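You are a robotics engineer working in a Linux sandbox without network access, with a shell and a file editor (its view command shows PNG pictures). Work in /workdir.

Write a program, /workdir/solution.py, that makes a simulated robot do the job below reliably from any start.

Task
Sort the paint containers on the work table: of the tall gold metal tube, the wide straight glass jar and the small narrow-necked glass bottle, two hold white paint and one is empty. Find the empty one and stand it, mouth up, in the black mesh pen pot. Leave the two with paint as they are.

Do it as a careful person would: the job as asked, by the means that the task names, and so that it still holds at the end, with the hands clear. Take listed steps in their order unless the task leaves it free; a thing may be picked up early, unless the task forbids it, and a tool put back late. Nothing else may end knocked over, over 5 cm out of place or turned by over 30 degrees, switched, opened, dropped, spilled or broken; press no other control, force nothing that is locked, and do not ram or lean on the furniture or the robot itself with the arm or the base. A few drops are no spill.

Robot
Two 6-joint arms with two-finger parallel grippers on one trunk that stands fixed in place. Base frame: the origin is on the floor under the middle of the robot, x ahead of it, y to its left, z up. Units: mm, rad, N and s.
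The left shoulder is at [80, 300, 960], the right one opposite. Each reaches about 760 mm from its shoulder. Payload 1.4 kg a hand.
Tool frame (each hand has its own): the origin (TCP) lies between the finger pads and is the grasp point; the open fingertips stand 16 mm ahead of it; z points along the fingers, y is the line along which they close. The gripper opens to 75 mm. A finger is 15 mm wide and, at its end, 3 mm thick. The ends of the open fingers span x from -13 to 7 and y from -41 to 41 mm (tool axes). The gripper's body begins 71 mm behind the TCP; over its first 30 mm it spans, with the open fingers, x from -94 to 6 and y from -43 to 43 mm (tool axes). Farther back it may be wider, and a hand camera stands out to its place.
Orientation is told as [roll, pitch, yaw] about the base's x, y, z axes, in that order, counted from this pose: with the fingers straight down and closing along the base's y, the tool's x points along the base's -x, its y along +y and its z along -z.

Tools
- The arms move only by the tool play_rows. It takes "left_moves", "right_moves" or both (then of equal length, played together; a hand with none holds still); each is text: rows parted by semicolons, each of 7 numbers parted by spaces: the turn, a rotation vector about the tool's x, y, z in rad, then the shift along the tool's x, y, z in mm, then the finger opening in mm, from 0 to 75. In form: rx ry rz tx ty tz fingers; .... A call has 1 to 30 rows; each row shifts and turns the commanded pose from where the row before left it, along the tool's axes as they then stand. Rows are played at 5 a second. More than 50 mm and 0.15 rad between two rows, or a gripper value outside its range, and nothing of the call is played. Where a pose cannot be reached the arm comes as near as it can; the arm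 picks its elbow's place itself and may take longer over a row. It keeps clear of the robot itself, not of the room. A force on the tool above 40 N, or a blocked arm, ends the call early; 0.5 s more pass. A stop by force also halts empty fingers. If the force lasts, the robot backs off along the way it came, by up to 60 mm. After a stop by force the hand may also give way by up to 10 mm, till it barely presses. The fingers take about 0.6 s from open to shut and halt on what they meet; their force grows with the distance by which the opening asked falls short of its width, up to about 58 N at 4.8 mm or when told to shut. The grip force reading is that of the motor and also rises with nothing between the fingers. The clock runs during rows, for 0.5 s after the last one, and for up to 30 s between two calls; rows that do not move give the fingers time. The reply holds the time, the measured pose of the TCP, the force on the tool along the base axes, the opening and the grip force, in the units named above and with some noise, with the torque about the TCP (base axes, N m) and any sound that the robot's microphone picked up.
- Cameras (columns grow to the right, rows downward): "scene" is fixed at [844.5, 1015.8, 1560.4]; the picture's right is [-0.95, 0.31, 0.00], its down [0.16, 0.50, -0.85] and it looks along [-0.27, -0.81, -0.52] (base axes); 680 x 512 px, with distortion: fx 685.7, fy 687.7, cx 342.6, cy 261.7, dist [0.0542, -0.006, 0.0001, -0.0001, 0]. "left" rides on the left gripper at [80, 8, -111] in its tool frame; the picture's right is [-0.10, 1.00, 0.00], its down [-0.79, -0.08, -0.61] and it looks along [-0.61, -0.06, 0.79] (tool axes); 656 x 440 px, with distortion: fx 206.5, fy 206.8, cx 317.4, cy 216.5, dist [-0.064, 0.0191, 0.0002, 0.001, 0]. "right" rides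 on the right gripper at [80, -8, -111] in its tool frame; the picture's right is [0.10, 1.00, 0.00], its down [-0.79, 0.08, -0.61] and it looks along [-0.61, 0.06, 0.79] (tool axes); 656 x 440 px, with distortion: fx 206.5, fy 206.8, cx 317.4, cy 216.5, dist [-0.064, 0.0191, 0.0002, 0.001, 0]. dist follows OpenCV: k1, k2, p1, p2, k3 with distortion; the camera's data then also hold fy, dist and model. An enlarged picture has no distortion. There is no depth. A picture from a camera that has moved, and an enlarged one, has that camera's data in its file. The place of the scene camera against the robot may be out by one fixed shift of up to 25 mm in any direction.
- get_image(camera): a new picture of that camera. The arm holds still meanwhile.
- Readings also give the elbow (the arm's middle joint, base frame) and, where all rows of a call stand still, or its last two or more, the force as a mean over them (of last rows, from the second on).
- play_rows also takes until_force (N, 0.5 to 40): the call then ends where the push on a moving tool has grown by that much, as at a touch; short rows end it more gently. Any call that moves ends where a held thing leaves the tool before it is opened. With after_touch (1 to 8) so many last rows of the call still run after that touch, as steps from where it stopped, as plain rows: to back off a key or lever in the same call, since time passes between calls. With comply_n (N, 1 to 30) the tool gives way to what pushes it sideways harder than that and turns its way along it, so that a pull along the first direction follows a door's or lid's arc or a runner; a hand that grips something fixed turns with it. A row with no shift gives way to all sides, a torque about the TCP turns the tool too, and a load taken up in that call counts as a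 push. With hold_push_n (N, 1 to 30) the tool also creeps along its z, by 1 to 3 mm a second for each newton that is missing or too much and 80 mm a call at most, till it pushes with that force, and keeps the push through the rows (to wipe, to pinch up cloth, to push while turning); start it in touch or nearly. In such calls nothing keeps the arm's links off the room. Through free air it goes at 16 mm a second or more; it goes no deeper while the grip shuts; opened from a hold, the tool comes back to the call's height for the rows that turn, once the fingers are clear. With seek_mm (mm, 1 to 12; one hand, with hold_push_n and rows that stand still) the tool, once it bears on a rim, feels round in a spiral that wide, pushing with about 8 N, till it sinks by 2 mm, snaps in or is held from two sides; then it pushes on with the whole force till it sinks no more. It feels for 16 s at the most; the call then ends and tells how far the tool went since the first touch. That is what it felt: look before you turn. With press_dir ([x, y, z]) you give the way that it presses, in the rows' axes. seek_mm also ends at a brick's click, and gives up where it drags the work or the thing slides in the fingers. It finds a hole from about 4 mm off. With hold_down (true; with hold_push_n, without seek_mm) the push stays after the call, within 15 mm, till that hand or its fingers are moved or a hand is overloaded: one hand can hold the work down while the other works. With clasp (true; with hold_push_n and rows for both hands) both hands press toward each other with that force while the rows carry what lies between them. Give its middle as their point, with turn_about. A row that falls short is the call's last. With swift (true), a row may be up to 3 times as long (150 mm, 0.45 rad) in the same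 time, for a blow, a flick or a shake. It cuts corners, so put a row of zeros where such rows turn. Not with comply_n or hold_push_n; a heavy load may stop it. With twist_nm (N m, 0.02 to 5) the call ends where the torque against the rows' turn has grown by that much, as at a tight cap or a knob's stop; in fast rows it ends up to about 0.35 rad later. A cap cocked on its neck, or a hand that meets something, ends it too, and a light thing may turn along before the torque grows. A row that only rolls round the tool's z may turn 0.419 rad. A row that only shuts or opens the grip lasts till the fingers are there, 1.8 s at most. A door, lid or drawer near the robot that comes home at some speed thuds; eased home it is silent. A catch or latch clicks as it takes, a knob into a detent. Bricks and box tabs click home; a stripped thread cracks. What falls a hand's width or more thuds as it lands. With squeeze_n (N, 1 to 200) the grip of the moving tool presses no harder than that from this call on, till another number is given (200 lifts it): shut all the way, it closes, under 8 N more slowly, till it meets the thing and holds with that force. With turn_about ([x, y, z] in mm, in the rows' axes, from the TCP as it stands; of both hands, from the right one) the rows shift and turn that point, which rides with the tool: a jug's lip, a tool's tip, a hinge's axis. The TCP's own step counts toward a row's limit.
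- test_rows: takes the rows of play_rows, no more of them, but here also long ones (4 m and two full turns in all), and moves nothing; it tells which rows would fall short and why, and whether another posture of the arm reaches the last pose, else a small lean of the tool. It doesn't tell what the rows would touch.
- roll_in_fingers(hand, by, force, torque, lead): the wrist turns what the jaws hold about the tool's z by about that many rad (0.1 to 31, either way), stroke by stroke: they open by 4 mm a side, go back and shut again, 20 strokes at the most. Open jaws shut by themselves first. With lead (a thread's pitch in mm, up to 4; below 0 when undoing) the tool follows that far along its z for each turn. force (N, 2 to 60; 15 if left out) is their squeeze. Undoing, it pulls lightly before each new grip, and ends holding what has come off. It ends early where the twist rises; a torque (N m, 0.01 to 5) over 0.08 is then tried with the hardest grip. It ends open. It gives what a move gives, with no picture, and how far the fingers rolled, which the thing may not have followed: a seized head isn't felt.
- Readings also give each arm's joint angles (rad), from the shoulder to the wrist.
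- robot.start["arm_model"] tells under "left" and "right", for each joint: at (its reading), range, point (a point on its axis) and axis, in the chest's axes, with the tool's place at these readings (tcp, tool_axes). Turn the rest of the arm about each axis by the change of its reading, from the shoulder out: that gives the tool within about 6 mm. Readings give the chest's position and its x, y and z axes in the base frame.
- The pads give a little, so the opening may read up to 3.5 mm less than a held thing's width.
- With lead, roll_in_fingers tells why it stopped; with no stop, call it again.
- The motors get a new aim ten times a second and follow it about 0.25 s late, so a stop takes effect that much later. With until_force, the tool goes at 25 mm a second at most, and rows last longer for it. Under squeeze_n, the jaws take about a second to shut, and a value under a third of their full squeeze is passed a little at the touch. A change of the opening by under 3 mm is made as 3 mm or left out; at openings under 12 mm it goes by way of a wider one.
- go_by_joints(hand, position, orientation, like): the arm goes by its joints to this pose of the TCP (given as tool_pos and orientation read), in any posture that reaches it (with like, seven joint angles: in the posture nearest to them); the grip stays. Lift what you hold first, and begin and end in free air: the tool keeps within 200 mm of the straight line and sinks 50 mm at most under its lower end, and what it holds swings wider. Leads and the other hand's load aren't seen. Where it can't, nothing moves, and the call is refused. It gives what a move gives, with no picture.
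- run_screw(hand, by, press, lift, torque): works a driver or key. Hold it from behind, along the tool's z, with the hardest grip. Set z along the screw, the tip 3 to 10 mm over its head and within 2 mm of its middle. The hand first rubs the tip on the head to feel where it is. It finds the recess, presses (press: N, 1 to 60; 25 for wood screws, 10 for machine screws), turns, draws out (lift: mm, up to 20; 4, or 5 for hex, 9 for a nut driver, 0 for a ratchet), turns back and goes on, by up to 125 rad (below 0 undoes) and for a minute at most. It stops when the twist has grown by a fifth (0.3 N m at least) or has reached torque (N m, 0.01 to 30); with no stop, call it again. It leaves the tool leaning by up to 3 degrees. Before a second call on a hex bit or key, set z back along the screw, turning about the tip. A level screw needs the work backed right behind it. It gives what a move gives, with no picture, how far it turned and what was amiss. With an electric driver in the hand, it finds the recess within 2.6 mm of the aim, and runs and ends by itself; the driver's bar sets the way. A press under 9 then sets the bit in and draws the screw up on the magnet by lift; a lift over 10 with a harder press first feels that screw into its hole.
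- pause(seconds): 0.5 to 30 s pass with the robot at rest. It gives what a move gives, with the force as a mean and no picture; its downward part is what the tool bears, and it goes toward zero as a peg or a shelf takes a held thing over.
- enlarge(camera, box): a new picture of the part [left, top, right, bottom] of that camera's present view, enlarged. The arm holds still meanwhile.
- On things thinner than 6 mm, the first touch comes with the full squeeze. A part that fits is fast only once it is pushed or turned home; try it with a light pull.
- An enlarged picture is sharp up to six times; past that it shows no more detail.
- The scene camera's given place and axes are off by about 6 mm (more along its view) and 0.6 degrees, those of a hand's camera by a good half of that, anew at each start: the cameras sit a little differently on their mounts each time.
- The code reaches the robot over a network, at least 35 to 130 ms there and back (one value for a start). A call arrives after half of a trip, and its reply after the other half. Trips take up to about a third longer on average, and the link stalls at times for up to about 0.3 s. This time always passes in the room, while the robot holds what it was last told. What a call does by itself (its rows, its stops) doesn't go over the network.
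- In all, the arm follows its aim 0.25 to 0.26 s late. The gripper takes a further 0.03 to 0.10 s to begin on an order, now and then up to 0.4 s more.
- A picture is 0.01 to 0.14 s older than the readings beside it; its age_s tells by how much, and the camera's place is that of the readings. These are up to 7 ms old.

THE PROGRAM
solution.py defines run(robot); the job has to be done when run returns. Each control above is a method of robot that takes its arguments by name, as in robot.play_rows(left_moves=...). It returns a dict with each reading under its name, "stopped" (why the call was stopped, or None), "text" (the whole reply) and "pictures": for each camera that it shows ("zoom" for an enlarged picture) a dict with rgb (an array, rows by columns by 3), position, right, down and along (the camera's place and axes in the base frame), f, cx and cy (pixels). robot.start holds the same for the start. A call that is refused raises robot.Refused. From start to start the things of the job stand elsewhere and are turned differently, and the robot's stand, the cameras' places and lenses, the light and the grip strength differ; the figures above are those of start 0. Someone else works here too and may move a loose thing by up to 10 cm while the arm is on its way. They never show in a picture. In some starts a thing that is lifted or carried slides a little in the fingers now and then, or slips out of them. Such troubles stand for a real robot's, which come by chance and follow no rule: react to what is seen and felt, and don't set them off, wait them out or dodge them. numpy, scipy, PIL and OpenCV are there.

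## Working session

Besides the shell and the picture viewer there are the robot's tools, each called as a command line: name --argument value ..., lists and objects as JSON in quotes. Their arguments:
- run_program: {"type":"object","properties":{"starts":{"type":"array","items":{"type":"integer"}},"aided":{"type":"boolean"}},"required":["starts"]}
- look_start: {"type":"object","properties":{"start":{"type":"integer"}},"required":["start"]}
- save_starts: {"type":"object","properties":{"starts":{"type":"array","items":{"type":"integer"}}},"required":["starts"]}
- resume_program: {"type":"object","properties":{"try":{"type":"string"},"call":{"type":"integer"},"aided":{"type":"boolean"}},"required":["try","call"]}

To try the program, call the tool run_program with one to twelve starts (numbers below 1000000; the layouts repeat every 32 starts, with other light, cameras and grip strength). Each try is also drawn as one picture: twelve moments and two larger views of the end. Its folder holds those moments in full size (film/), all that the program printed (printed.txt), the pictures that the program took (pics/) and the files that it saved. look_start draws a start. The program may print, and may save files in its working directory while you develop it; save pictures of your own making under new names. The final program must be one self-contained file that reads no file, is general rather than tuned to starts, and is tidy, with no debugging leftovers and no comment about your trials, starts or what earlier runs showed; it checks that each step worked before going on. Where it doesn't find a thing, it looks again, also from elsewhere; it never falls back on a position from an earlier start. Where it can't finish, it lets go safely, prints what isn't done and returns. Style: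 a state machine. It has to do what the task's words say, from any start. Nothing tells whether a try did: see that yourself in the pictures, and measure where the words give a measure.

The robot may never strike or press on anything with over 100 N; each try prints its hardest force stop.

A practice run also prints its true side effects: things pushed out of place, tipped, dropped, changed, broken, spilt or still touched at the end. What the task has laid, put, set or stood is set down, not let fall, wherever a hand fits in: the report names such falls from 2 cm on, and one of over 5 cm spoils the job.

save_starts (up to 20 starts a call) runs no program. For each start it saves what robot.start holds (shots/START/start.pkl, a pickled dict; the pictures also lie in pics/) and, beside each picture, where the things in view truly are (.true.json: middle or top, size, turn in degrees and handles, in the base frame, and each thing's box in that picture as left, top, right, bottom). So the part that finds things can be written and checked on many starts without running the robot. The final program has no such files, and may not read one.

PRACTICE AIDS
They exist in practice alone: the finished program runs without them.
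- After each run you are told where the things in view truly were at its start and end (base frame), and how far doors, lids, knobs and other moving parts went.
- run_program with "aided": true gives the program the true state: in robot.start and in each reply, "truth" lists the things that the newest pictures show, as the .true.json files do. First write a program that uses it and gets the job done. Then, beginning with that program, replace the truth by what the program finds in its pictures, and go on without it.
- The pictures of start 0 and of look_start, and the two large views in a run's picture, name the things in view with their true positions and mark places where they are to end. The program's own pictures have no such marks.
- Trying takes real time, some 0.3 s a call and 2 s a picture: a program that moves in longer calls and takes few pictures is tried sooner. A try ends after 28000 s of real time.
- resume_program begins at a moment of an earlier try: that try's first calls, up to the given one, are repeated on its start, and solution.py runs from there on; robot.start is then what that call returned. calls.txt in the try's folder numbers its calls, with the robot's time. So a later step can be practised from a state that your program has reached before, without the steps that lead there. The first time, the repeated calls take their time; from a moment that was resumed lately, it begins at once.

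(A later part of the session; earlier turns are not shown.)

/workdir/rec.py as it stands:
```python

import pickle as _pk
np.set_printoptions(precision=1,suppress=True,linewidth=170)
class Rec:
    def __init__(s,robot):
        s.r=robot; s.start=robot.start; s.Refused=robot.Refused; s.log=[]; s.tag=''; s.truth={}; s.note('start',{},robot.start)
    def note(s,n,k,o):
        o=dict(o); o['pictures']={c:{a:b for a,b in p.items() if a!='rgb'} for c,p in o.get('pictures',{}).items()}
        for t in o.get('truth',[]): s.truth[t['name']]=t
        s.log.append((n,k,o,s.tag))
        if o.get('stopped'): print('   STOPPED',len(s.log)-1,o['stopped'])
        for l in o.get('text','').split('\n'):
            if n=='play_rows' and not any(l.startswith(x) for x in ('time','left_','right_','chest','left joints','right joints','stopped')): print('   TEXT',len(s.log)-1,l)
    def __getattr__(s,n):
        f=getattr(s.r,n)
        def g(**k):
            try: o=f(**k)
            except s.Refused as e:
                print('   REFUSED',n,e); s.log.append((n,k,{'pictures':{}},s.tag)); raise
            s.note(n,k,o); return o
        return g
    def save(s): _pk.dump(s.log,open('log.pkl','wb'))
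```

run_program --starts '[0,1,4,7,10,14,17,22,26,29]' --aided true

```text
start 0: the program ran to its end; ended at 47 s after 43 calls; force stops 0; side effects: gold vase is still touched; picture: runs/011_start0/film.png
truly, at the start (base frame, mm): metal tube vase middle [702.0, 143.0, 865.0], turned 58.0 degrees; pen pot middle [653.0, 15.0, 809.0], turned 17.0 degrees; bud vase middle [551.0, -195.0, 835.0], turned 14.0 degrees; small cylinder vase middle [502.0, 331.0, 837.0], turned 0.0 degrees; stapler arm middle [650.0, -201.0, 801.0], turned to -0.0 degrees (shut 0.0, open 9.0); stapler middle [650.0, -200.0, 776.0], turned -96.0 degrees; message card middle [720.0, 270.0, 760.0], its own corners [[779.0, 314.0, 760.0], [653.0, 301.0, 760.0], [661.0, 226.0, 760.0], [787.0, 239.0, 760.0]], 100% lying open; tape dispenser middle [740.0, -200.0, 796.0], turned -80.0 degrees
truly, at the end (base frame, mm): metal tube vase middle [628.0, 61.0, 1026.0], turned 49.0 degrees; pen pot middle [653.0, 15.0, 809.0], turned 17.0 degrees; bud vase middle [551.0, -195.0, 835.0], turned 14.0 degrees; small cylinder vase middle [502.0, 331.0, 837.0], turned 0.0 degrees; stapler arm middle [650.0, -201.0, 801.0], turned to -0.0 degrees (shut 0.0, open 9.0); stapler middle [650.0, -200.0, 776.0], turned -96.0 degrees; tape dispenser middle [740.0, -200.0, 796.0], turned -80.0 degrees; ball of twine middle [860.0, -70.0, 795.0], turned -90.0 degrees; message card middle [720.0, 270.0, 760.0], its own corners [[779.0, 314.0, 760.0], [653.0, 301.0, 760.0], [661.0, 226.0, 760.0], [787.0, 239.0, 760.0]], 100% lying open; small spray bottle trigger middle [911.0, -220.0, 940.0], turned to -0.0 degrees (shut 0.0, open 20.0); small spray bottle middle [880.0, -220.0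, 872.0], turned -180.0 degrees
truly, parts that move: stapler arm turns from 0 (shut) to 9 (open) degrees: -0 at the start, -0 to -0 on the way, -0 at the end; small spray bottle trigger turns from 0 (shut) to 20 (open) degrees: -0 at the start, -0 to -0 on the way, -0 at the end
DROP z150 d95 RAI SUR PLA APP REA GRA LIF CAR
[('metal', 1), ('pen p', 0), ('bud v', 0), ('small', 0)]

start 1: the program ran to its end; ended at 47 s after 43 calls; force stops 0; side effects: gold vase is still touched; picture: runs/011_start1/film.png
truly, at the start (base frame, mm): metal tube vase middle [668.0, 86.0, 865.0], turned -173.0 degrees; pen pot middle [637.0, -123.0, 809.0], turned 90.0 degrees; bud vase middle [487.0, -109.0, 835.0], turned -80.0 degrees; small cylinder vase middle [542.0, 118.0, 837.0], turned 167.0 degrees; stapler arm middle [600.0, -301.0, 801.0], turned to -0.0 degrees (shut 0.0, open 9.0); stapler middle [600.0, -300.0, 776.0], turned -96.0 degrees; tape dispenser middle [690.0, -300.0, 796.0], turned -80.0 degrees; message card middle [670.0, 170.0, 760.0], its own corners [[729.0, 214.0, 760.0], [603.0, 201.0, 760.0], [611.0, 126.0, 760.0], [737.0, 139.0, 760.0]], 100% lying open; small spray bottle middle [830.0, -320.0, 872.0], turned -180.0 degrees; ball of twine middle [810.0, -170.0, 795.0], turned -90.0 degrees
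truly, at the end (base frame, mm): metal tube vase middle [603.0, -59.0, 1007.0], turned -162.0 degrees; pen pot middle [637.0, -123.0, 809.0], turned 90.0 degrees; bud vase middle [487.0, -109.0, 835.0], turned -80.0 degrees; small cylinder vase middle [542.0, 118.0, 837.0], turned 167.0 degrees; stapler arm middle [600.0, -301.0, 801.0], turned to -0.0 degrees (shut 0.0, open 9.0); stapler middle [600.0, -300.0, 776.0], turned -96.0 degrees; tape dispenser middle [690.0, -300.0, 796.0], turned -80.0 degrees; ball of twine middle [810.0, -170.0, 795.0], turned -90.0 degrees; small spray bottle trigger middle [861.0, -320.0, 940.0], turned to -0.0 degrees (shut 0.0, open 20.0); message card middle [670.0, 170.0, 760.0], its own corners [[729.0, 214.0, 760.0], [603.0, 201.0, 760.0], [611.0, 126.0, 760.0], [737.0, 139.0, 760.0]], 100% lying open; small spray bottle middle [830.0, -320.0, 872.0], turned -180.0 degrees
truly, parts that move: stapler arm turns from 0 (shut) to 9 (open) degrees: -0 at the start, -0 to -0 on the way, -0 at the end; small spray bottle trigger turns from 0 (shut) to 20 (open) degrees: -0 at the start, -0 to -0 on the way, -0 at the end
DROP z144 d199 RAI SUR PLA APP REA GRA LIF CAR
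[('metal', 8), ('pen p', 0), ('bud v', 0), ('small', 0)]

start 4: the program ran to its end; ended at 42 s after 38 calls; force stops 0; side effects: gold vase is still touched; picture: runs/011_start4/film.png
truly, at the start (base frame, mm): metal tube vase middle [493.0, 95.0, 865.0], turned -56.0 degrees; pen pot middle [609.0, 25.0, 809.0], turned 140.0 degrees; bud vase middle [493.0, -19.0, 835.0], turned 21.0 degrees; small cylinder vase middle [560.0, 230.0, 837.0], turned 42.0 degrees; stapler arm middle [650.0, -301.0, 801.0], turned to -0.0 degrees (shut 0.0, open 9.0); stapler middle [650.0, -300.0, 776.0], turned -96.0 degrees; tape dispenser middle [740.0, -300.0, 796.0], turned -80.0 degrees; message card middle [720.0, 170.0, 760.0], its own corners [[779.0, 214.0, 760.0], [653.0, 201.0, 760.0], [661.0, 126.0, 760.0], [787.0, 139.0, 760.0]], 100% lying open
truly, at the end (base frame, mm): metal tube vase middle [494.0, 93.0, 992.0], turned -56.0 degrees; pen pot middle [609.0, 25.0, 809.0], turned 140.0 degrees; bud vase middle [493.0, -19.0, 835.0], turned 21.0 degrees; small cylinder vase middle [560.0, 230.0, 837.0], turned 42.0 degrees; stapler arm middle [650.0, -301.0, 801.0], turned to -0.0 degrees (shut 0.0, open 9.0); stapler middle [650.0, -300.0, 776.0], turned -96.0 degrees; tape dispenser middle [740.0, -300.0, 796.0], turned -80.0 degrees; message card middle [720.0, 170.0, 760.0], its own corners [[779.0, 214.0, 760.0], [653.0, 201.0, 760.0], [661.0, 126.0, 760.0], [787.0, 139.0, 760.0]], 100% lying open; ball of twine middle [860.0, -170.0, 795.0], turned -90.0 degrees; small spray bottle middle [880.0, -320.0, 872.0], turned -180.0 degrees; small spray bottle trigger middle [911.0, -320.0, 940.0], turned to -0.0 degrees (shut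 0.0, open 20.0)
truly, parts that move: stapler arm turns from 0 (shut) to 9 (open) degrees: -0 at the start, -0 to -0 on the way, -0 at the end; small spray bottle trigger turns from 0 (shut) to 20 (open) degrees: -0 at the start, -0 to -0 on the way, -0 at the end
DROP z78 d133 RAI SUR PLA APP REA GRA LIF CAR
[('metal', 1), ('pen p', 0), ('bud v', 0), ('small', 0)]

start 7: the program ran to its end; ended at 49 s after 44 calls; force stops 0; side effects: gold vase is still touched; picture: runs/011_start7/film.png
truly, at the start (base frame, mm): metal tube vase middle [536.0, -68.0, 865.0], turned -128.0 degrees; pen pot middle [735.0, -45.0, 809.0], turned 75.0 degrees; bud vase middle [564.0, -250.0, 835.0], turned -172.0 degrees; small cylinder vase middle [563.0, 283.0, 837.0], turned 92.0 degrees; stapler arm middle [650.0, -301.0, 801.0], turned to -0.0 degrees (shut 0.0, open 9.0); stapler middle [650.0, -300.0, 776.0], turned -96.0 degrees; tape dispenser middle [740.0, -300.0, 796.0], turned -80.0 degrees; message card middle [720.0, 170.0, 760.0], its own corners [[779.0, 214.0, 760.0], [653.0, 201.0, 760.0], [661.0, 126.0, 760.0], [787.0, 139.0, 760.0]], 100% lying open
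truly, at the end (base frame, mm): metal tube vase middle [664.0, -51.0, 1010.0], turned -118.0 degrees; pen pot middle [735.0, -45.0, 809.0], turned 75.0 degrees; bud vase middle [564.0, -250.0, 835.0], turned -172.0 degrees; small cylinder vase middle [563.0, 283.0, 837.0], turned 92.0 degrees; message card middle [720.0, 170.0, 760.0], its own corners [[779.0, 214.0, 760.0], [653.0, 201.0, 760.0], [661.0, 126.0, 760.0], [787.0, 139.0, 760.0]], 100% lying open; ball of twine middle [860.0, -170.0, 795.0], turned -90.0 degrees; stapler arm middle [650.0, -301.0, 801.0], turned to -0.0 degrees (shut 0.0, open 9.0); small spray bottle trigger middle [911.0, -320.0, 940.0], turned to -0.0 degrees (shut 0.0, open 20.0); tape dispenser middle [740.0, -300.0, 796.0], turned -80.0 degrees; stapler middle [650.0, -300.0, 776.0], turned -96.0 degrees; small spray bottle middle [880.0, -320.0, 872.0], turned -180.0 degrees
truly, parts that move: stapler arm turns from 0 (shut) to 9 (open) degrees: -0 at the start, -0 to -0 on the way, -0 at the end; small spray bottle trigger turns from 0 (shut) to 20 (open) degrees: -0 at the start, -0 to -0 on the way, -0 at the end
DROP z147 d131 RAI SUR PLA APP REA GRA LIF CAR
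[('metal', 6), ('pen p', 0), ('bud v', 0), ('small', 0)]

start 10: the program ran to its end; ended at 45 s after 47 calls; force stops 0; side effects: gold vase is still touched; picture: runs/011_start10/film.png
truly, at the start (base frame, mm): metal tube vase middle [589.0, 20.0, 865.0], turned -17.0 degrees; pen pot middle [690.0, -53.0, 809.0], turned 164.0 degrees; bud vase middle [487.0, 14.0, 835.0], turned 151.0 degrees; small cylinder vase middle [546.0, 294.0, 837.0], turned -161.0 degrees; stapler arm middle [650.0, -251.0, 801.0], turned to -0.0 degrees (shut 0.0, open 9.0); stapler middle [650.0, -250.0, 776.0], turned -96.0 degrees; message card middle [720.0, 220.0, 760.0], its own corners [[779.0, 264.0, 760.0], [653.0, 251.0, 760.0], [661.0, 176.0, 760.0], [787.0, 189.0, 760.0]], 100% lying open; tape dispenser middle [740.0, -250.0, 796.0], turned -80.0 degrees
truly, at the end (base frame, mm): metal tube vase middle [678.0, -61.0, 1020.0], turned -48.0 degrees; pen pot middle [690.0, -53.0, 809.0], turned 164.0 degrees; bud vase middle [487.0, 14.0, 835.0], turned 151.0 degrees; small cylinder vase middle [546.0, 294.0, 837.0], turned -161.0 degrees; message card middle [720.0, 220.0, 760.0], its own corners [[779.0, 264.0, 760.0], [653.0, 251.0, 760.0], [661.0, 176.0, 760.0], [787.0, 189.0, 760.0]], 100% lying open; stapler arm middle [650.0, -251.0, 801.0], turned to -0.0 degrees (shut 0.0, open 9.0); small spray bottle trigger middle [911.0, -270.0, 940.0], turned to -0.0 degrees (shut 0.0, open 20.0); ball of twine middle [860.0, -120.0, 795.0], turned -90.0 degrees; tape dispenser middle [740.0, -250.0, 796.0], turned -80.0 degrees; small spray bottle middle [880.0, -270.0, 872.0], turned -180.0 degrees; stapler middle [650.0, -250.0,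 776.0], turned -96.0 degrees
truly, parts that move: stapler arm turns from 0 (shut) to 9 (open) degrees: -0 at the start, -0 to -0 on the way, -0 at the end; small spray bottle trigger turns from 0 (shut) to 20 (open) degrees: -0 at the start, -0 to -0 on the way, -0 at the end
DROP z144 d38 RAI SUR PLA APP REA GRA LIF CAR
[('metal', 8), ('pen p', 0), ('bud v', 0), ('small', 0)]

start 14: the program ran to its end; ended at 48 s after 44 calls; force stops 0; side effects: gold vase is still touched; picture: runs/011_start14/film.png
truly, at the start (base frame, mm): metal tube vase middle [591.0, 31.0, 865.0], turned 0.0 degrees; pen pot middle [696.0, -88.0, 809.0], turned 146.0 degrees; bud vase middle [550.0, -208.0, 835.0], turned -61.0 degrees; small cylinder vase middle [515.0, 340.0, 837.0], turned 25.0 degrees; stapler arm middle [650.0, -251.0, 801.0], turned to -0.0 degrees (shut 0.0, open 9.0); stapler middle [650.0, -250.0, 776.0], turned -96.0 degrees; message card middle [720.0, 220.0, 760.0], its own corners [[779.0, 264.0, 760.0], [653.0, 251.0, 760.0], [661.0, 176.0, 760.0], [787.0, 189.0, 760.0]], 100% lying open; tape dispenser middle [740.0, -250.0, 796.0], turned -80.0 degrees
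truly, at the end (base frame, mm): metal tube vase middle [650.0, -44.0, 1022.0], turned -21.0 degrees; pen pot middle [696.0, -88.0, 809.0], turned 146.0 degrees; bud vase middle [550.0, -208.0, 835.0], turned -61.0 degrees; small cylinder vase middle [515.0, 340.0, 837.0], turned 25.0 degrees; stapler arm middle [650.0, -251.0, 801.0], turned to -0.0 degrees (shut 0.0, open 9.0); ball of twine middle [860.0, -120.0, 795.0], turned -90.0 degrees; tape dispenser middle [740.0, -250.0, 796.0], turned -80.0 degrees; stapler middle [650.0, -250.0, 776.0], turned -96.0 degrees; message card middle [720.0, 220.0, 760.0], its own corners [[779.0, 264.0, 760.0], [653.0, 251.0, 760.0], [661.0, 176.0, 760.0], [787.0, 189.0, 760.0]], 100% lying open; small spray bottle trigger middle [911.0, -270.0, 940.0], turned to -0.0 degrees (shut 0.0, open 20.0); small spray bottle middle [880.0, -270.0, 872.0], turned -180.0 degrees
truly, parts that move: stapler arm turns from 0 (shut) to 9 (open) degrees: -0 at the start, -0 to -0 on the way, -0 at the end; small spray bottle trigger turns from 0 (shut) to 20 (open) degrees: -0 at the start, -0 to -0 on the way, -0 at the end
DROP z139 d156 RAI SUR PLA APP REA GRA LIF CAR
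[('metal', 5), ('pen p', 0), ('bud v', 0), ('small', 0)]

start 17: the program ran to its end; ended at 44 s after 39 calls; force stops 0; side effects: gold vase is still touched; picture: runs/011_start17/film.png
truly, at the start (base frame, mm): metal tube vase middle [491.0, 131.0, 865.0], turned 135.0 degrees; pen pot middle [630.0, -63.0, 809.0], turned -61.0 degrees; bud vase middle [486.0, 26.0, 835.0], turned -34.0 degrees; small cylinder vase middle [506.0, 294.0, 837.0], turned 119.0 degrees; stapler arm middle [650.0, -251.0, 801.0], turned to -0.0 degrees (shut 0.0, open 9.0); stapler middle [650.0, -250.0, 776.0], turned -96.0 degrees; message card middle [720.0, 220.0, 760.0], its own corners [[779.0, 264.0, 760.0], [653.0, 251.0, 760.0], [661.0, 176.0, 760.0], [787.0, 189.0, 760.0]], 100% lying open; tape dispenser middle [740.0, -250.0, 796.0], turned -80.0 degrees
truly, at the end (base frame, mm): metal tube vase middle [457.0, 105.0, 1060.0], turned 135.0 degrees; pen pot middle [630.0, -63.0, 809.0], turned -61.0 degrees; bud vase middle [486.0, 26.0, 835.0], turned -34.0 degrees; small cylinder vase middle [506.0, 294.0, 837.0], turned 119.0 degrees
truly, parts that move: stapler arm turns from 0 (shut) to 9 (open) degrees: -0 at the start, -0 to -0 on the way, -0 at the end
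DROP z147 d241 RAI SUR PLA APP REA GRA LIF CAR
[('metal', 0), ('pen p', 0), ('bud v', 0), ('small', 0)]

start 22: the program ran to its end; ended at 47 s after 47 calls; force stops 0; side effects: gold vase is still touched; picture: runs/011_start22/film.png
truly, at the start (base frame, mm): metal tube vase middle [664.0, 125.0, 865.0], turned -81.0 degrees; pen pot middle [599.0, 26.0, 809.0], turned -96.0 degrees; bud vase middle [527.0, -101.0, 835.0], turned 153.0 degrees; small cylinder vase middle [458.0, 345.0, 837.0], turned -44.0 degrees; stapler arm middle [600.0, -251.0, 801.0], turned to -0.0 degrees (shut 0.0, open 9.0); stapler middle [600.0, -250.0, 776.0], turned -96.0 degrees; tape dispenser middle [690.0, -250.0, 796.0], turned -80.0 degrees; message card middle [670.0, 220.0, 760.0], its own corners [[729.0, 264.0, 760.0], [603.0, 251.0, 760.0], [611.0, 176.0, 760.0], [737.0, 189.0, 760.0]], 100% lying open; small spray bottle middle [830.0, -270.0, 872.0], turned -180.0 degrees
truly, at the end (base frame, mm): metal tube vase middle [599.0, 26.0, 1014.0], turned -92.0 degrees; pen pot middle [599.0, 26.0, 809.0], turned -96.0 degrees; bud vase middle [527.0, -101.0, 835.0], turned 153.0 degrees; small cylinder vase middle [458.0, 345.0, 837.0], turned -44.0 degrees; stapler arm middle [600.0, -251.0, 801.0], turned to -0.0 degrees (shut 0.0, open 9.0); stapler middle [600.0, -250.0, 776.0], turned -96.0 degrees; message card middle [670.0, 220.0, 760.0], its own corners [[729.0, 264.0, 760.0], [603.0, 251.0, 760.0], [611.0, 176.0, 760.0], [737.0, 189.0, 760.0]], 100% lying open; ball of twine middle [810.0, -120.0, 795.0], turned -90.0 degrees; tape dispenser middle [690.0, -250.0, 796.0], turned -80.0 degrees; small spray bottle trigger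 middle [861.0, -270.0, 940.0], turned to -0.0 degrees (shut 0.0, open 20.0); small spray bottle middle [830.0, -270.0, 872.0], turned -180.0 degrees
truly, parts that move: stapler arm turns from 0 (shut) to 9 (open) degrees: -0 at the start, -0 to -0 on the way, -0 at the end; small spray bottle trigger turns from 0 (shut) to 20 (open) degrees: -0 at the start, -0 to -0 on the way, -0 at the end
DROP z149 d33 RAI SUR PLA APP REA GRA LIF CAR
[('metal', 2), ('pen p', 0), ('bud v', 0), ('small', 0)]

start 26: the program ran to its end; ended at 48 s after 48 calls; force stops 0; side effects: gold vase is still touched; picture: runs/011_start26/film.png
truly, at the start (base frame, mm): metal tube vase middle [714.0, -23.0, 865.0], turned 110.0 degrees; pen pot middle [641.0, -143.0, 809.0], turned -161.0 degrees; bud vase middle [539.0, -284.0, 835.0], turned 63.0 degrees; small cylinder vase middle [593.0, 123.0, 837.0], turned 6.0 degrees; stapler arm middle [650.0, -301.0, 801.0], turned to -0.0 degrees (shut 0.0, open 9.0); stapler middle [650.0, -300.0, 776.0], turned -96.0 degrees; tape dispenser middle [740.0, -300.0, 796.0], turned -80.0 degrees; message card middle [720.0, 170.0, 760.0], its own corners [[779.0, 214.0, 760.0], [653.0, 201.0, 760.0], [661.0, 126.0, 760.0], [787.0, 139.0, 760.0]], 100% lying open
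truly, at the end (base frame, mm): metal tube vase middle [607.0, -83.0, 1009.0], turned 113.0 degrees; pen pot middle [641.0, -143.0, 809.0], turned -161.0 degrees; bud vase middle [539.0, -284.0, 835.0], turned 63.0 degrees; small cylinder vase middle [593.0, 123.0, 837.0], turned 6.0 degrees; stapler arm middle [650.0, -301.0, 801.0], turned to -0.0 degrees (shut 0.0, open 9.0); ball of twine middle [860.0, -170.0, 795.0], turned -90.0 degrees; tape dispenser middle [740.0, -300.0, 796.0], turned -80.0 degrees; stapler middle [650.0, -300.0, 776.0], turned -96.0 degrees; small spray bottle trigger middle [911.0, -320.0, 940.0], turned to -0.0 degrees (shut 0.0, open 20.0); message card middle [720.0, 170.0, 760.0], its own corners [[779.0, 214.0, 760.0], [653.0, 201.0, 760.0], [661.0, 126.0, 760.0], [787.0, 139.0, 760.0]], 100% lying open; small spray bottle middle [880.0, -320.0, 872.0], turned -180.0 degrees
truly, parts that move: stapler arm turns from 0 (shut) to 9 (open) degrees: -0 at the start, -0 to -0 on the way, -0 at the end; small spray bottle trigger turns from 0 (shut) to 20 (open) degrees: -0 at the start, -0 to -0 on the way, -0 at the end
DROP z144 d73 RAI SUR PLA APP REA GRA LIF CAR
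[('metal', 2), ('pen p', 0), ('bud v', 0), ('small', 0)]

start 29: the program ran to its end; ended at 43 s after 40 calls; force stops 0; side effects: gold vase is still touched; picture: runs/011_start29/film.png
truly, at the start (base frame, mm): metal tube vase middle [493.0, 24.0, 865.0], turned 134.0 degrees; pen pot middle [593.0, -10.0, 809.0], turned -110.0 degrees; bud vase middle [493.0, -184.0, 835.0], turned -26.0 degrees; small cylinder vase middle [518.0, 188.0, 837.0], turned 16.0 degrees; stapler arm middle [650.0, -251.0, 801.0], turned to -0.0 degrees (shut 0.0, open 9.0); stapler middle [650.0, -250.0, 776.0], turned -96.0 degrees; message card middle [720.0, 220.0, 760.0], its own corners [[779.0, 264.0, 760.0], [653.0, 251.0, 760.0], [661.0, 176.0, 760.0], [787.0, 189.0, 760.0]], 100% lying open; tape dispenser middle [740.0, -250.0, 796.0], turned -80.0 degrees
truly, at the end (base frame, mm): metal tube vase middle [545.0, 4.0, 1020.0], turned 127.0 degrees; pen pot middle [593.0, -10.0, 809.0], turned -110.0 degrees; bud vase middle [493.0, -184.0, 835.0], turned -26.0 degrees; small cylinder vase middle [518.0, 188.0, 837.0], turned 16.0 degrees; stapler arm middle [650.0, -251.0, 801.0], turned to -0.0 degrees (shut 0.0, open 9.0); stapler middle [650.0, -250.0, 776.0], turned -96.0 degrees; tape dispenser middle [740.0, -250.0, 796.0], turned -80.0 degrees; message card middle [720.0, 220.0, 760.0], its own corners [[779.0, 264.0, 760.0], [653.0, 251.0, 760.0], [661.0, 176.0, 760.0], [787.0, 189.0, 760.0]], 100% lying open; ball of twine middle [860.0, -120.0, 795.0], turned -90.0 degrees
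truly, parts that move: stapler arm turns from 0 (shut) to 9 (open) degrees: -0 at the start, -0 to -0 on the way, -0 at the end
DROP z79 d103 RAI SUR PLA APP REA GRA LIF CAR
[('metal', 2), ('pen p', 0), ('bud v', 0), ('small', 0)]
```

```bash
cd /workdir; ls; cat mk.sh; wc -l src/*.py
```

```text
an1.py
an2.py
an3.py
an4.py
bak
data.py
dev.py
drop.py
e1.py
e2.py
e3.py
explib.py
mk.sh
mont.py
pics
rec.py
rep.py
runs
shots
showlog.py
slides.py
sol_dev.py
solution.py
src
start0
summ.py
t_cal.py
t_col.py
t_det.py
t_fit.py
t_ov.py
t_plan.py
t_rep.py
t_res.py
t_zoom.py
tab.py
trace.py
v
#!/bin/bash
cd /workdir
if [ "$1" = final ]; then cat src/[a-y]*.py | grep -v '# DEV$' > solution.py
elif [ "$1" = drop ]; then (cat src/*.py rec.py trace.py drop.py; echo "DROP_SEED,DROP_ROWS,DROP_END=$2") > solution.py
else cat src/*.py rec.py trace.py > solution.py; fi
python -c "import ast;ast.parse(open('/workdir/solution.py').read())" && wc -l solution.py
  121 src/a_head.py
  123 src/b_body.py
  181 src/c_plan.py
  259 src/e_vision.py
  218 src/f_belief.py
  102 src/g_rig.py
  379 src/h_job.py
    6 src/z_dev.py
 1389 total
```

```bash
cd /workdir; cat src/a_head.py src/b_body.py src/c_plan.py
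```

```text
"""Stand the empty paint container in the black mesh pen pot.

Lengths are in mm and angles in rad, in the robot's base frame.
"""
from collections import Counter
from contextlib import suppress
from copy import deepcopy
from dataclasses import dataclass, field
from enum import Enum
from itertools import product

import cv2
import numpy as np
from scipy.linalg import block_diag
from scipy.spatial.transform import Rotation

HANDS = ("left", "right")
UP = np.array([0.0, 0.0, 1.0])
DEG = np.pi / 180

# The workplace and the things of the job.
TABLE = 760.0
CLUTTER_SIDE, CLUTTER_TOP = -120.0, TABLE + 65  # low office things lie to the right of this
WALL_SIDE = -400.0
RADIUS = {"tube": 25.0, "bottle": 35.0, "jar": 42.0, "pot": 40.0}
HEIGHT = {"tube": 210.0, "bottle": 150.0, "jar": 155.0, "pot": 98.0}
POT_FLOOR = 4.0
GLASS = ("jar", "bottle")


# ---------------------------------------------------------------- geometry

def norm(v):
    return np.linalg.norm(v, axis=-1)


def unit(v):
    return v / np.maximum(norm(v), 1e-9)[..., None]


def dot(a, b):
    return np.sum(a * b, axis=-1)


def level(v):
    """The horizontal part of a vector."""
    return v * (1 - UP)


def square_to(v, axis):
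    """The part of v that is square to a unit axis."""
    return v - dot(v, axis)[..., None] * axis


def turn(rotvec):
    return Rotation.from_rotvec(rotvec).as_matrix()


def turn_between(start, end):
    """The rotation vector, in base axes, that takes one attitude to another."""
    return Rotation.from_matrix(end @ start.T).as_rotvec()


def frame(axis, hint):
    """Axes whose z is the given axis and whose x lies toward the hint."""
    x = unit(square_to(np.asarray(hint, float), axis))
    return np.column_stack([x, np.cross(axis, x), axis])


def limited(v, most):
    return v * min(1.0, most / max(norm(v), 1e-9))


@dataclass
class Pose:
    pos: np.ndarray
    rot: np.ndarray

    def __matmul__(self, other):
        return Pose(self.pos + self.rot @ other.pos, self.rot @ other.rot)

    def inverse(self):
        return Pose(-self.rot.T @ self.pos, self.rot.T)

    def shifted(self, by):
        return Pose(self.pos + by, self.rot)

    def toward(self, other, share):
        return Pose(self.pos + share * (other.pos - self.pos),
                    turn(share * turn_between(self.rot, other.rot)) @ self.rot)


@dataclass
class Stance:
    """How a round thing stands: the middle of its foot, and its axis toward the mouth."""
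    foot: np.ndarray
    axis: np.ndarray = field(default_factory=UP.copy)

    def at(self, height):
        return self.foot + np.multiply.outer(height, self.axis)

    def moved(self, pose):
        return Stance(pose.pos + pose.rot @ self.foot, pose.rot @ self.axis)

    def shifted(self, by):
        return Stance(self.foot + by, self.axis)

    @property
    def tilt(self):
        return np.arccos(np.clip(self.axis[2], -1, 1))


def sweep(poses, step, angle_step):
    """Poses at even steps along straight legs through the given ones, without the first."""
    out = []
    for a, b in zip(poses, poses[1:]):
        size = max(norm(b.pos - a.pos) / step, norm(turn_between(a.rot, b.rot)) / angle_step)
        count = max(1, int(np.ceil(size)))
        out += [a.toward(b, (i + 1) / count) for i in range(count)]
    return out


# ---------------------------------------------------------------- the robot's body

ARM_BASE = {"left": np.array([60.0, 300.0, 960.0]), "right": np.array([60.0, -300.0, 960.0])}
SHOULDER_OUT, UPPER_ARM, FOREARM, WRIST_LINK, FOREARM_KINK = 20.0, 264.0, 252.3, 74.0, 0.24
WRIST_IN_TOOL = np.array([-44.0, 0.0, -166.3])
CAMERA_IN_TOOL = np.array([80.0, 0.0, -111.0])
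FINGERS_DOWN = np.diag([-1.0, 1.0, -1.0])
OPEN = 75.0
LONG_SLIDE = 35.0

# Balls (x, y, z, radius) in the tool frame that enclose the open fingers and the rest of the hand.
FINGER_BALLS = [(x, side * y, z, r) for side in (-1, 1) for x, y, z, r in
                [(-3, 40, 7, 10), (-9, 46, -14, 15), (-14, 53, -42, 20), (-45, 53, -52, 20),
                 (-72, 53, -62, 18), (-30, 49, -26, 14)]]
BODY_BALLS = [(-18, -22, -84, 25), (-14, 0, -84, 22), (-18, 22, -84, 25),
              (-70, -22, -84, 27), (-70, 22, -84, 27), (-44, 0, -122, 33),
              (-44, 0, -166, 36), (-108, 0, -166, 42),
              (8, 0, -118, 12), (32, 0, -118, 12), (56, 0, -118, 14), (85, 0, -118, 25)]
HAND_BALLS = np.array(FINGER_BALLS + BODY_BALLS, float)
ARM_SHARES = np.linspace(0, 1, 6)
BALL_RADII = np.r_[HAND_BALLS[:, 3], np.full(2 * len(ARM_SHARES), 45.0)]


def other_hand(hand):
    return HANDS[hand == HANDS[0]]


def posture(hand, poses):
    """For each tool pose: the room left in reach and joints (mm), and the middles of the balls."""
    pos, rot = np.array([p.pos for p in poses]), np.array([p.rot for p in poses])
    wrist, ahead = pos + rot @ WRIST_IN_TOOL, rot[:, :, 2]
    out = unit(level(wrist - ARM_BASE[hand]))
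    side = np.cross(UP, out)
    link = unit(square_to(ahead, side))
    shoulder, knuckle = ARM_BASE[hand] + SHOULDER_OUT * out, wrist - WRIST_LINK * link
    span = knuckle - shoulder
    length = norm(span)

    def slope(v):
        return np.arctan2(dot(v, out), v[:, 2])

    spread = (UPPER_ARM ** 2 + length ** 2 - FOREARM ** 2) / (2 * UPPER_ARM * length)
    lift = slope(span) - np.arccos(np.clip(spread, -1, 1))
    elbow = shoulder + UPPER_ARM * (np.sin(lift)[:, None] * out + np.cos(lift)[:, None] * UP)
    pitch = slope(link) - slope(knuckle - elbow) - FOREARM_KINK
    pitch = (pitch + np.pi) % (2 * np.pi) - np.pi
    yaw = np.arcsin(np.clip(dot(ahead, side), -1, 1))
    roll = np.arccos(np.clip(dot(np.cross(side, link), rot[:, :, 0]), -1, 1))
    joint_room = np.min([1.53 - abs(pitch), 1.35 - abs(yaw), 2.05 - roll, lift + 0.6], axis=0)
    room = np.min([UPPER_ARM + FOREARM - length, length - 170, 200 * joint_room], axis=0)
    shares = ARM_SHARES[None, :, None]
    balls = np.concatenate([pos[:, None] + np.einsum("nij,kj->nki", rot, HAND_BALLS[:, :3]),
                            knuckle[:, None] + shares * (elbow - knuckle)[:, None],
                            elbow[:, None] + shares * (shoulder - elbow)[:, None]], axis=1)
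    return room, balls


def balls_at(hand, poses):
    """The arm at these poses as rows of x, y, z, radius."""
    middles = posture(hand, poses)[1]
    return np.column_stack([middles.reshape(-1, 3), np.tile(BALL_RADII, len(poses))])


def pointing(heading, pitch):
    """Tool axes with the fingers toward a level heading and pitched down, closing level."""
    z = np.cos(pitch) * heading - np.sin(pitch) * UP
    return frame(z, -np.sin(pitch) * heading - np.cos(pitch) * UP)


def outward(hand, point, swing=0.0):
    """The level direction from an arm's base to a point, swung to the left by an angle."""
    return turn(swing * UP) @ unit(level(point - ARM_BASE[hand]))


def gap_to_corner(beside, above):
    """Distance to a solid, given how far beside it and above it points are."""
    outside = np.hypot(np.maximum(beside, 0), np.maximum(above, 0))
    return outside + np.minimum(np.maximum(beside, above), 0)


def gap_to_thing(points, name, stance):
    """Distance from points to the cylinder that encloses a thing."""
    offset = points - stance.at(HEIGHT[name] / 2)
    return gap_to_corner(norm(square_to(offset, stance.axis)) - RADIUS[name],
                         abs(dot(offset, stance.axis)) - HEIGHT[name] / 2)


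def gap_to_room(points):
    clutter = gap_to_corner(points[..., 1] - CLUTTER_SIDE, points[..., 2] - CLUTTER_TOP)
    return np.minimum(clutter, points[..., 1] - WALL_SIDE)


@dataclass
class Surroundings:
    """What an arm has to keep clear of: the room, the things of the job and the other arm."""
    things: dict
    balls: np.ndarray = field(default_factory=lambda: np.zeros((0, 4)))

    def without(self, *names):
        rest = {name: stance for name, stance in self.things.items() if name not in names}
        return Surroundings(rest, self.balls)

    def gap(self, points):
        gaps = [np.full(points.shape[:-1], 1000.0)]
        gaps += [gap_to_thing(points, name, stance) for name, stance in self.things.items()]
        if len(self.balls):
            apart = norm(points[..., None, :] - self.balls[:, :3]) - self.balls[:, 3]
            gaps.append(apart.min(axis=-1))
        return np.min(gaps, axis=0)

    def margins(self, hand, poses, held=None):
        """For each pose: the room in reach, and the clearance of the arm and a held tube."""
        room, balls = posture(hand, poses)
        gaps = np.min([self.gap(balls), gap_to_room(balls), balls[..., 2] - TABLE], axis=0)
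        clear = (gaps - BALL_RADII).min(axis=1)
        if held is not None:
            spine = np.array([held.moved(p).at(np.linspace(18, 190, 6)) for p in poses])
            gaps = np.minimum(self.gap(spine), gap_to_room(spine)).min(axis=1)
            # Where there is a choice, a tube that slides down should still miss the glass.
            slid = self.without("pot").gap(spine[:, 0] - LONG_SLIDE * UP)
            clear = np.minimum(clear, np.minimum(gaps, np.maximum(slid, 36)) - RADIUS["tube"] - 2)
        return room, clear

# ---------------------------------------------------------------- planning

GRIP_HEIGHTS = (132.0, 146.0, 170.0)
GRIP_DEPTH = 8.0
PALM_ROOM = 24.0
STANDOFF = 85.0
RIM = HEIGHT["pot"] - POT_FLOOR
HOVER_HEIGHT = RIM + 24
SWINGS = np.arange(-60, 61, 10) * DEG
LEANS = np.array([(0, 0), (4, 1), (7, 3), (10, 5)]) * DEG


def merit(room, clear):
    """How good the tightest spot of a move is; below zero it can't be done safely."""
    room, clear = np.min(room), np.min(clear)
    if room < 3 or clear < 6:
        return min(room - 3, 0) + min(clear - 6, 0)
    return 80 * (1 - np.exp(-room / 18)) + 90 * (1 - np.exp(-clear / 20))


def grip_at(pitch, height):
    """The tube in the tool frame, held from the side by fingers that slant toward its foot."""
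    axis = np.array([-np.cos(pitch), 0.0, -np.sin(pitch)])
    return Stance(-GRIP_DEPTH * UP - height * axis, axis)


def tool_for(grip, stance, heading):
    """The tool pose, coming from the heading, at which a tube so gripped has this stance."""
    rot = frame(stance.axis, heading) @ frame(grip.axis, UP).T
    return Pose(stance.foot - rot @ grip.foot, rot)


def backed(pose, distance):
    return pose.shifted(-distance * pose.rot[:, 2])


@dataclass
class Placing:
    """How the hand stands over the pot. A lean, foot away from the robot, lends it reach."""
    heading: np.ndarray
    lean: float
    seated_lean: float

    def stance(self, pot, height):
        """The tube with its foot at a height over the pot's floor."""
        lean = np.interp(height, (0, RIM), (self.seated_lean, self.lean))
        axis = np.cos(lean) * UP - np.sin(lean) * self.heading
        inside = max(RIM - height, 0) / 2
        return Stance(pot.at(POT_FLOOR + height + inside) - inside * axis, axis)

    def tool(self, grip, pot, height):
        return tool_for(grip, self.stance(pot, height), self.heading)


def plan_placing(hand, grip, around):
    """The best way to put a tube so gripped into the pot, and its merit."""
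    pot, options = around.things["pot"], []
    for swing, (lean, seated_lean) in product(SWINGS, LEANS):
        placing = Placing(outward(hand, pot.foot, swing), lean, seated_lean)
        poses = [placing.tool(grip, pot, height) for height in (HOVER_HEIGHT, 45, 0)]
        poses.append(backed(poses[-1], STANDOFF))
        value = merit(*around.without("tube").margins(hand, poses))
        options.append((value, value - 8 * abs(swing) - 80 * lean, placing))
    value, _, placing = max(options, key=lambda option: (option[0] > 0, option[1]))
    return value, placing


def plan_approach(hand, grip, around):
    """The best heading from which to take the standing tube with this grip, and its merit."""
    tube, options = around.things["tube"], []
    for swing in SWINGS:
        heading = outward(hand, tube.foot, swing)
        pose = tool_for(grip, tube, heading)
        poses = [backed(pose, STANDOFF), backed(pose, STANDOFF / 2), pose, pose.shifted(50 * UP)]
        value = merit(*around.without("tube").margins(hand, poses))
        options.append((value, value - 8 * abs(swing), heading))
    value, _, heading = max(options, key=lambda option: (option[0] > 0, option[1]))
    return value, heading


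def plan_route(hand, start, goal, around, held=None):
    """The best of several ways from start to goal, level or over the top, and its merit."""
    ways = [[start, goal]]
    for rise, pull in product((0, 35, 70, 120, 170), (0, 50, 110)):
        cruise = max(start.pos[2], goal.pos[2]) + rise
        for end_pull in {0, pull / 2}:
            vias = []
            for share, back in ((0, end_pull), (0.5, pull), (1, end_pull)):
                via = start.toward(goal, share)
                vias.append(via.shifted((cruise - via.pos[2]) * UP - back * outward(hand, via.pos)))
            ways.append([start, *vias, goal])
    options = []
    for way in ways:
        poses = sweep(way, 25, 0.15)
        room, clear = around.margins(hand, [start] + poses, held)
        # A tight spot at the start is no reason to stay there, as long as it gets no tighter.
        room[(room >= room[0] - 1) & (room < 4)] = 4
        clear[(clear >= clear[0] - 1) & (clear < 7)] = 7
        value = merit(room, clear)
        options.append((value, value - 0.35 * len(poses), way))
    value, _, way = max(options, key=lambda option: (option[0] > 0, option[1]))
    return value, way


@dataclass
class Plan:
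    hand: str
    grip: Stance
    heading: np.ndarray
    placing: Placing

    @property
    def watcher(self):
        return other_hand(self.hand)


def plan_job(around):
    """Choose the hand and the grip that serve best at the tube, at the pot and between them."""
    tube, pot, options = around.things["tube"], around.things["pot"], []
    for hand, pitch, height in product(HANDS, np.arange(0, 36, 5) * DEG, GRIP_HEIGHTS):
        if (HEIGHT["tube"] - height) * np.sin(pitch) > PALM_ROOM:
            continue
        grip = grip_at(pitch, height)
        at_tube, heading = plan_approach(hand, grip, around)
        if at_tube <= 0:
            continue
        at_pot, placing = plan_placing(hand, grip, around)
        if at_pot > 0:
            value = (min(at_tube, at_pot) + 0.2 * (at_tube + at_pot)
                     + 25 * pitch - 80 * placing.lean - 0.6 * height)
            options.append((value, Plan(hand, grip, heading, placing)))
    best = None
    for value, plan in sorted(options, key=lambda option: -option[0])[:5]:
        between, _ = plan_route(plan.hand, tool_for(plan.grip, tube, plan.heading).shifted(30 * UP),
                                plan.placing.tool(plan.grip, pot, HOVER_HEIGHT),
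                                around.without("tube"), plan.grip)
        if between > 0 and (best is None or value + 0.5 * between > best[0]):
            best = (value + 0.5 * between, plan)


def watching(hand, target, swing, elevation, distance):
    """The tool pose whose camera sees the target from there, clear of its own fingers."""
    heading = outward(hand, target, swing)
    rot = pointing(heading, elevation + 12 * DEG)
    eye = target - distance * (np.cos(elevation) * heading - np.sin(elevation) * UP)
    return Pose(eye - rot @ CAMERA_IN_TOOL, rot)


def sight_gap(eye, target, around):
    """By how much the line of sight misses what stands round, short of the target itself."""
    line = target + np.multiply.outer(np.arange(50, min(norm(eye - target), 900), 20),
                                      unit(eye - target))
    return around.gap(line).min()


def plan_watch(hand, target, around, scene_eye, other_eyes):
    """Poses, the best first, from which a hand sees the target at an angle to other eyes."""
    options = []
    for swing, elevation, distance in product(np.arange(-60, 61, 15) * DEG,
                                              np.array([22, 33, 44, 55]) * DEG, (300, 370, 440, 520)):
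        pose = watching(hand, target, swing, elevation, distance)
        room, clear = around.margins(hand, [pose])
        if room[0] < 12 or clear[0] < 35:
            continue
        eye = pose.pos + pose.rot @ CAMERA_IN_TOOL
        sight = sight_gap(eye, target, around.without("pot", "tube"))
        scene_sight = sight_gap(scene_eye, target, Surroundings({}, balls_at(hand, [pose])))
        parallax = min(norm(np.cross(unit(eye - target), unit(other - target))) for other in other_eyes)
        value = (min(clear[0], 80) + 1.5 * min(sight, 50) + min(scene_sight, 60)
                 + 120 * min(parallax, 0.65) - 0.06 * distance - 8 * abs(swing))
        options.append((value, pose))
    return [pose for _, pose in sorted(options, key=lambda option: -option[0])]


def lookout(hand, ahead, aside, inward):
    """A pose high over the near edge of the table, from which the hand's camera overlooks it."""
    side = 1 if hand == "left" else -1
    return Pose(np.array([ahead, side * aside, 1090.0]),
                pointing(turn(-side * inward * UP)[:, 0], 65 * DEG))
```

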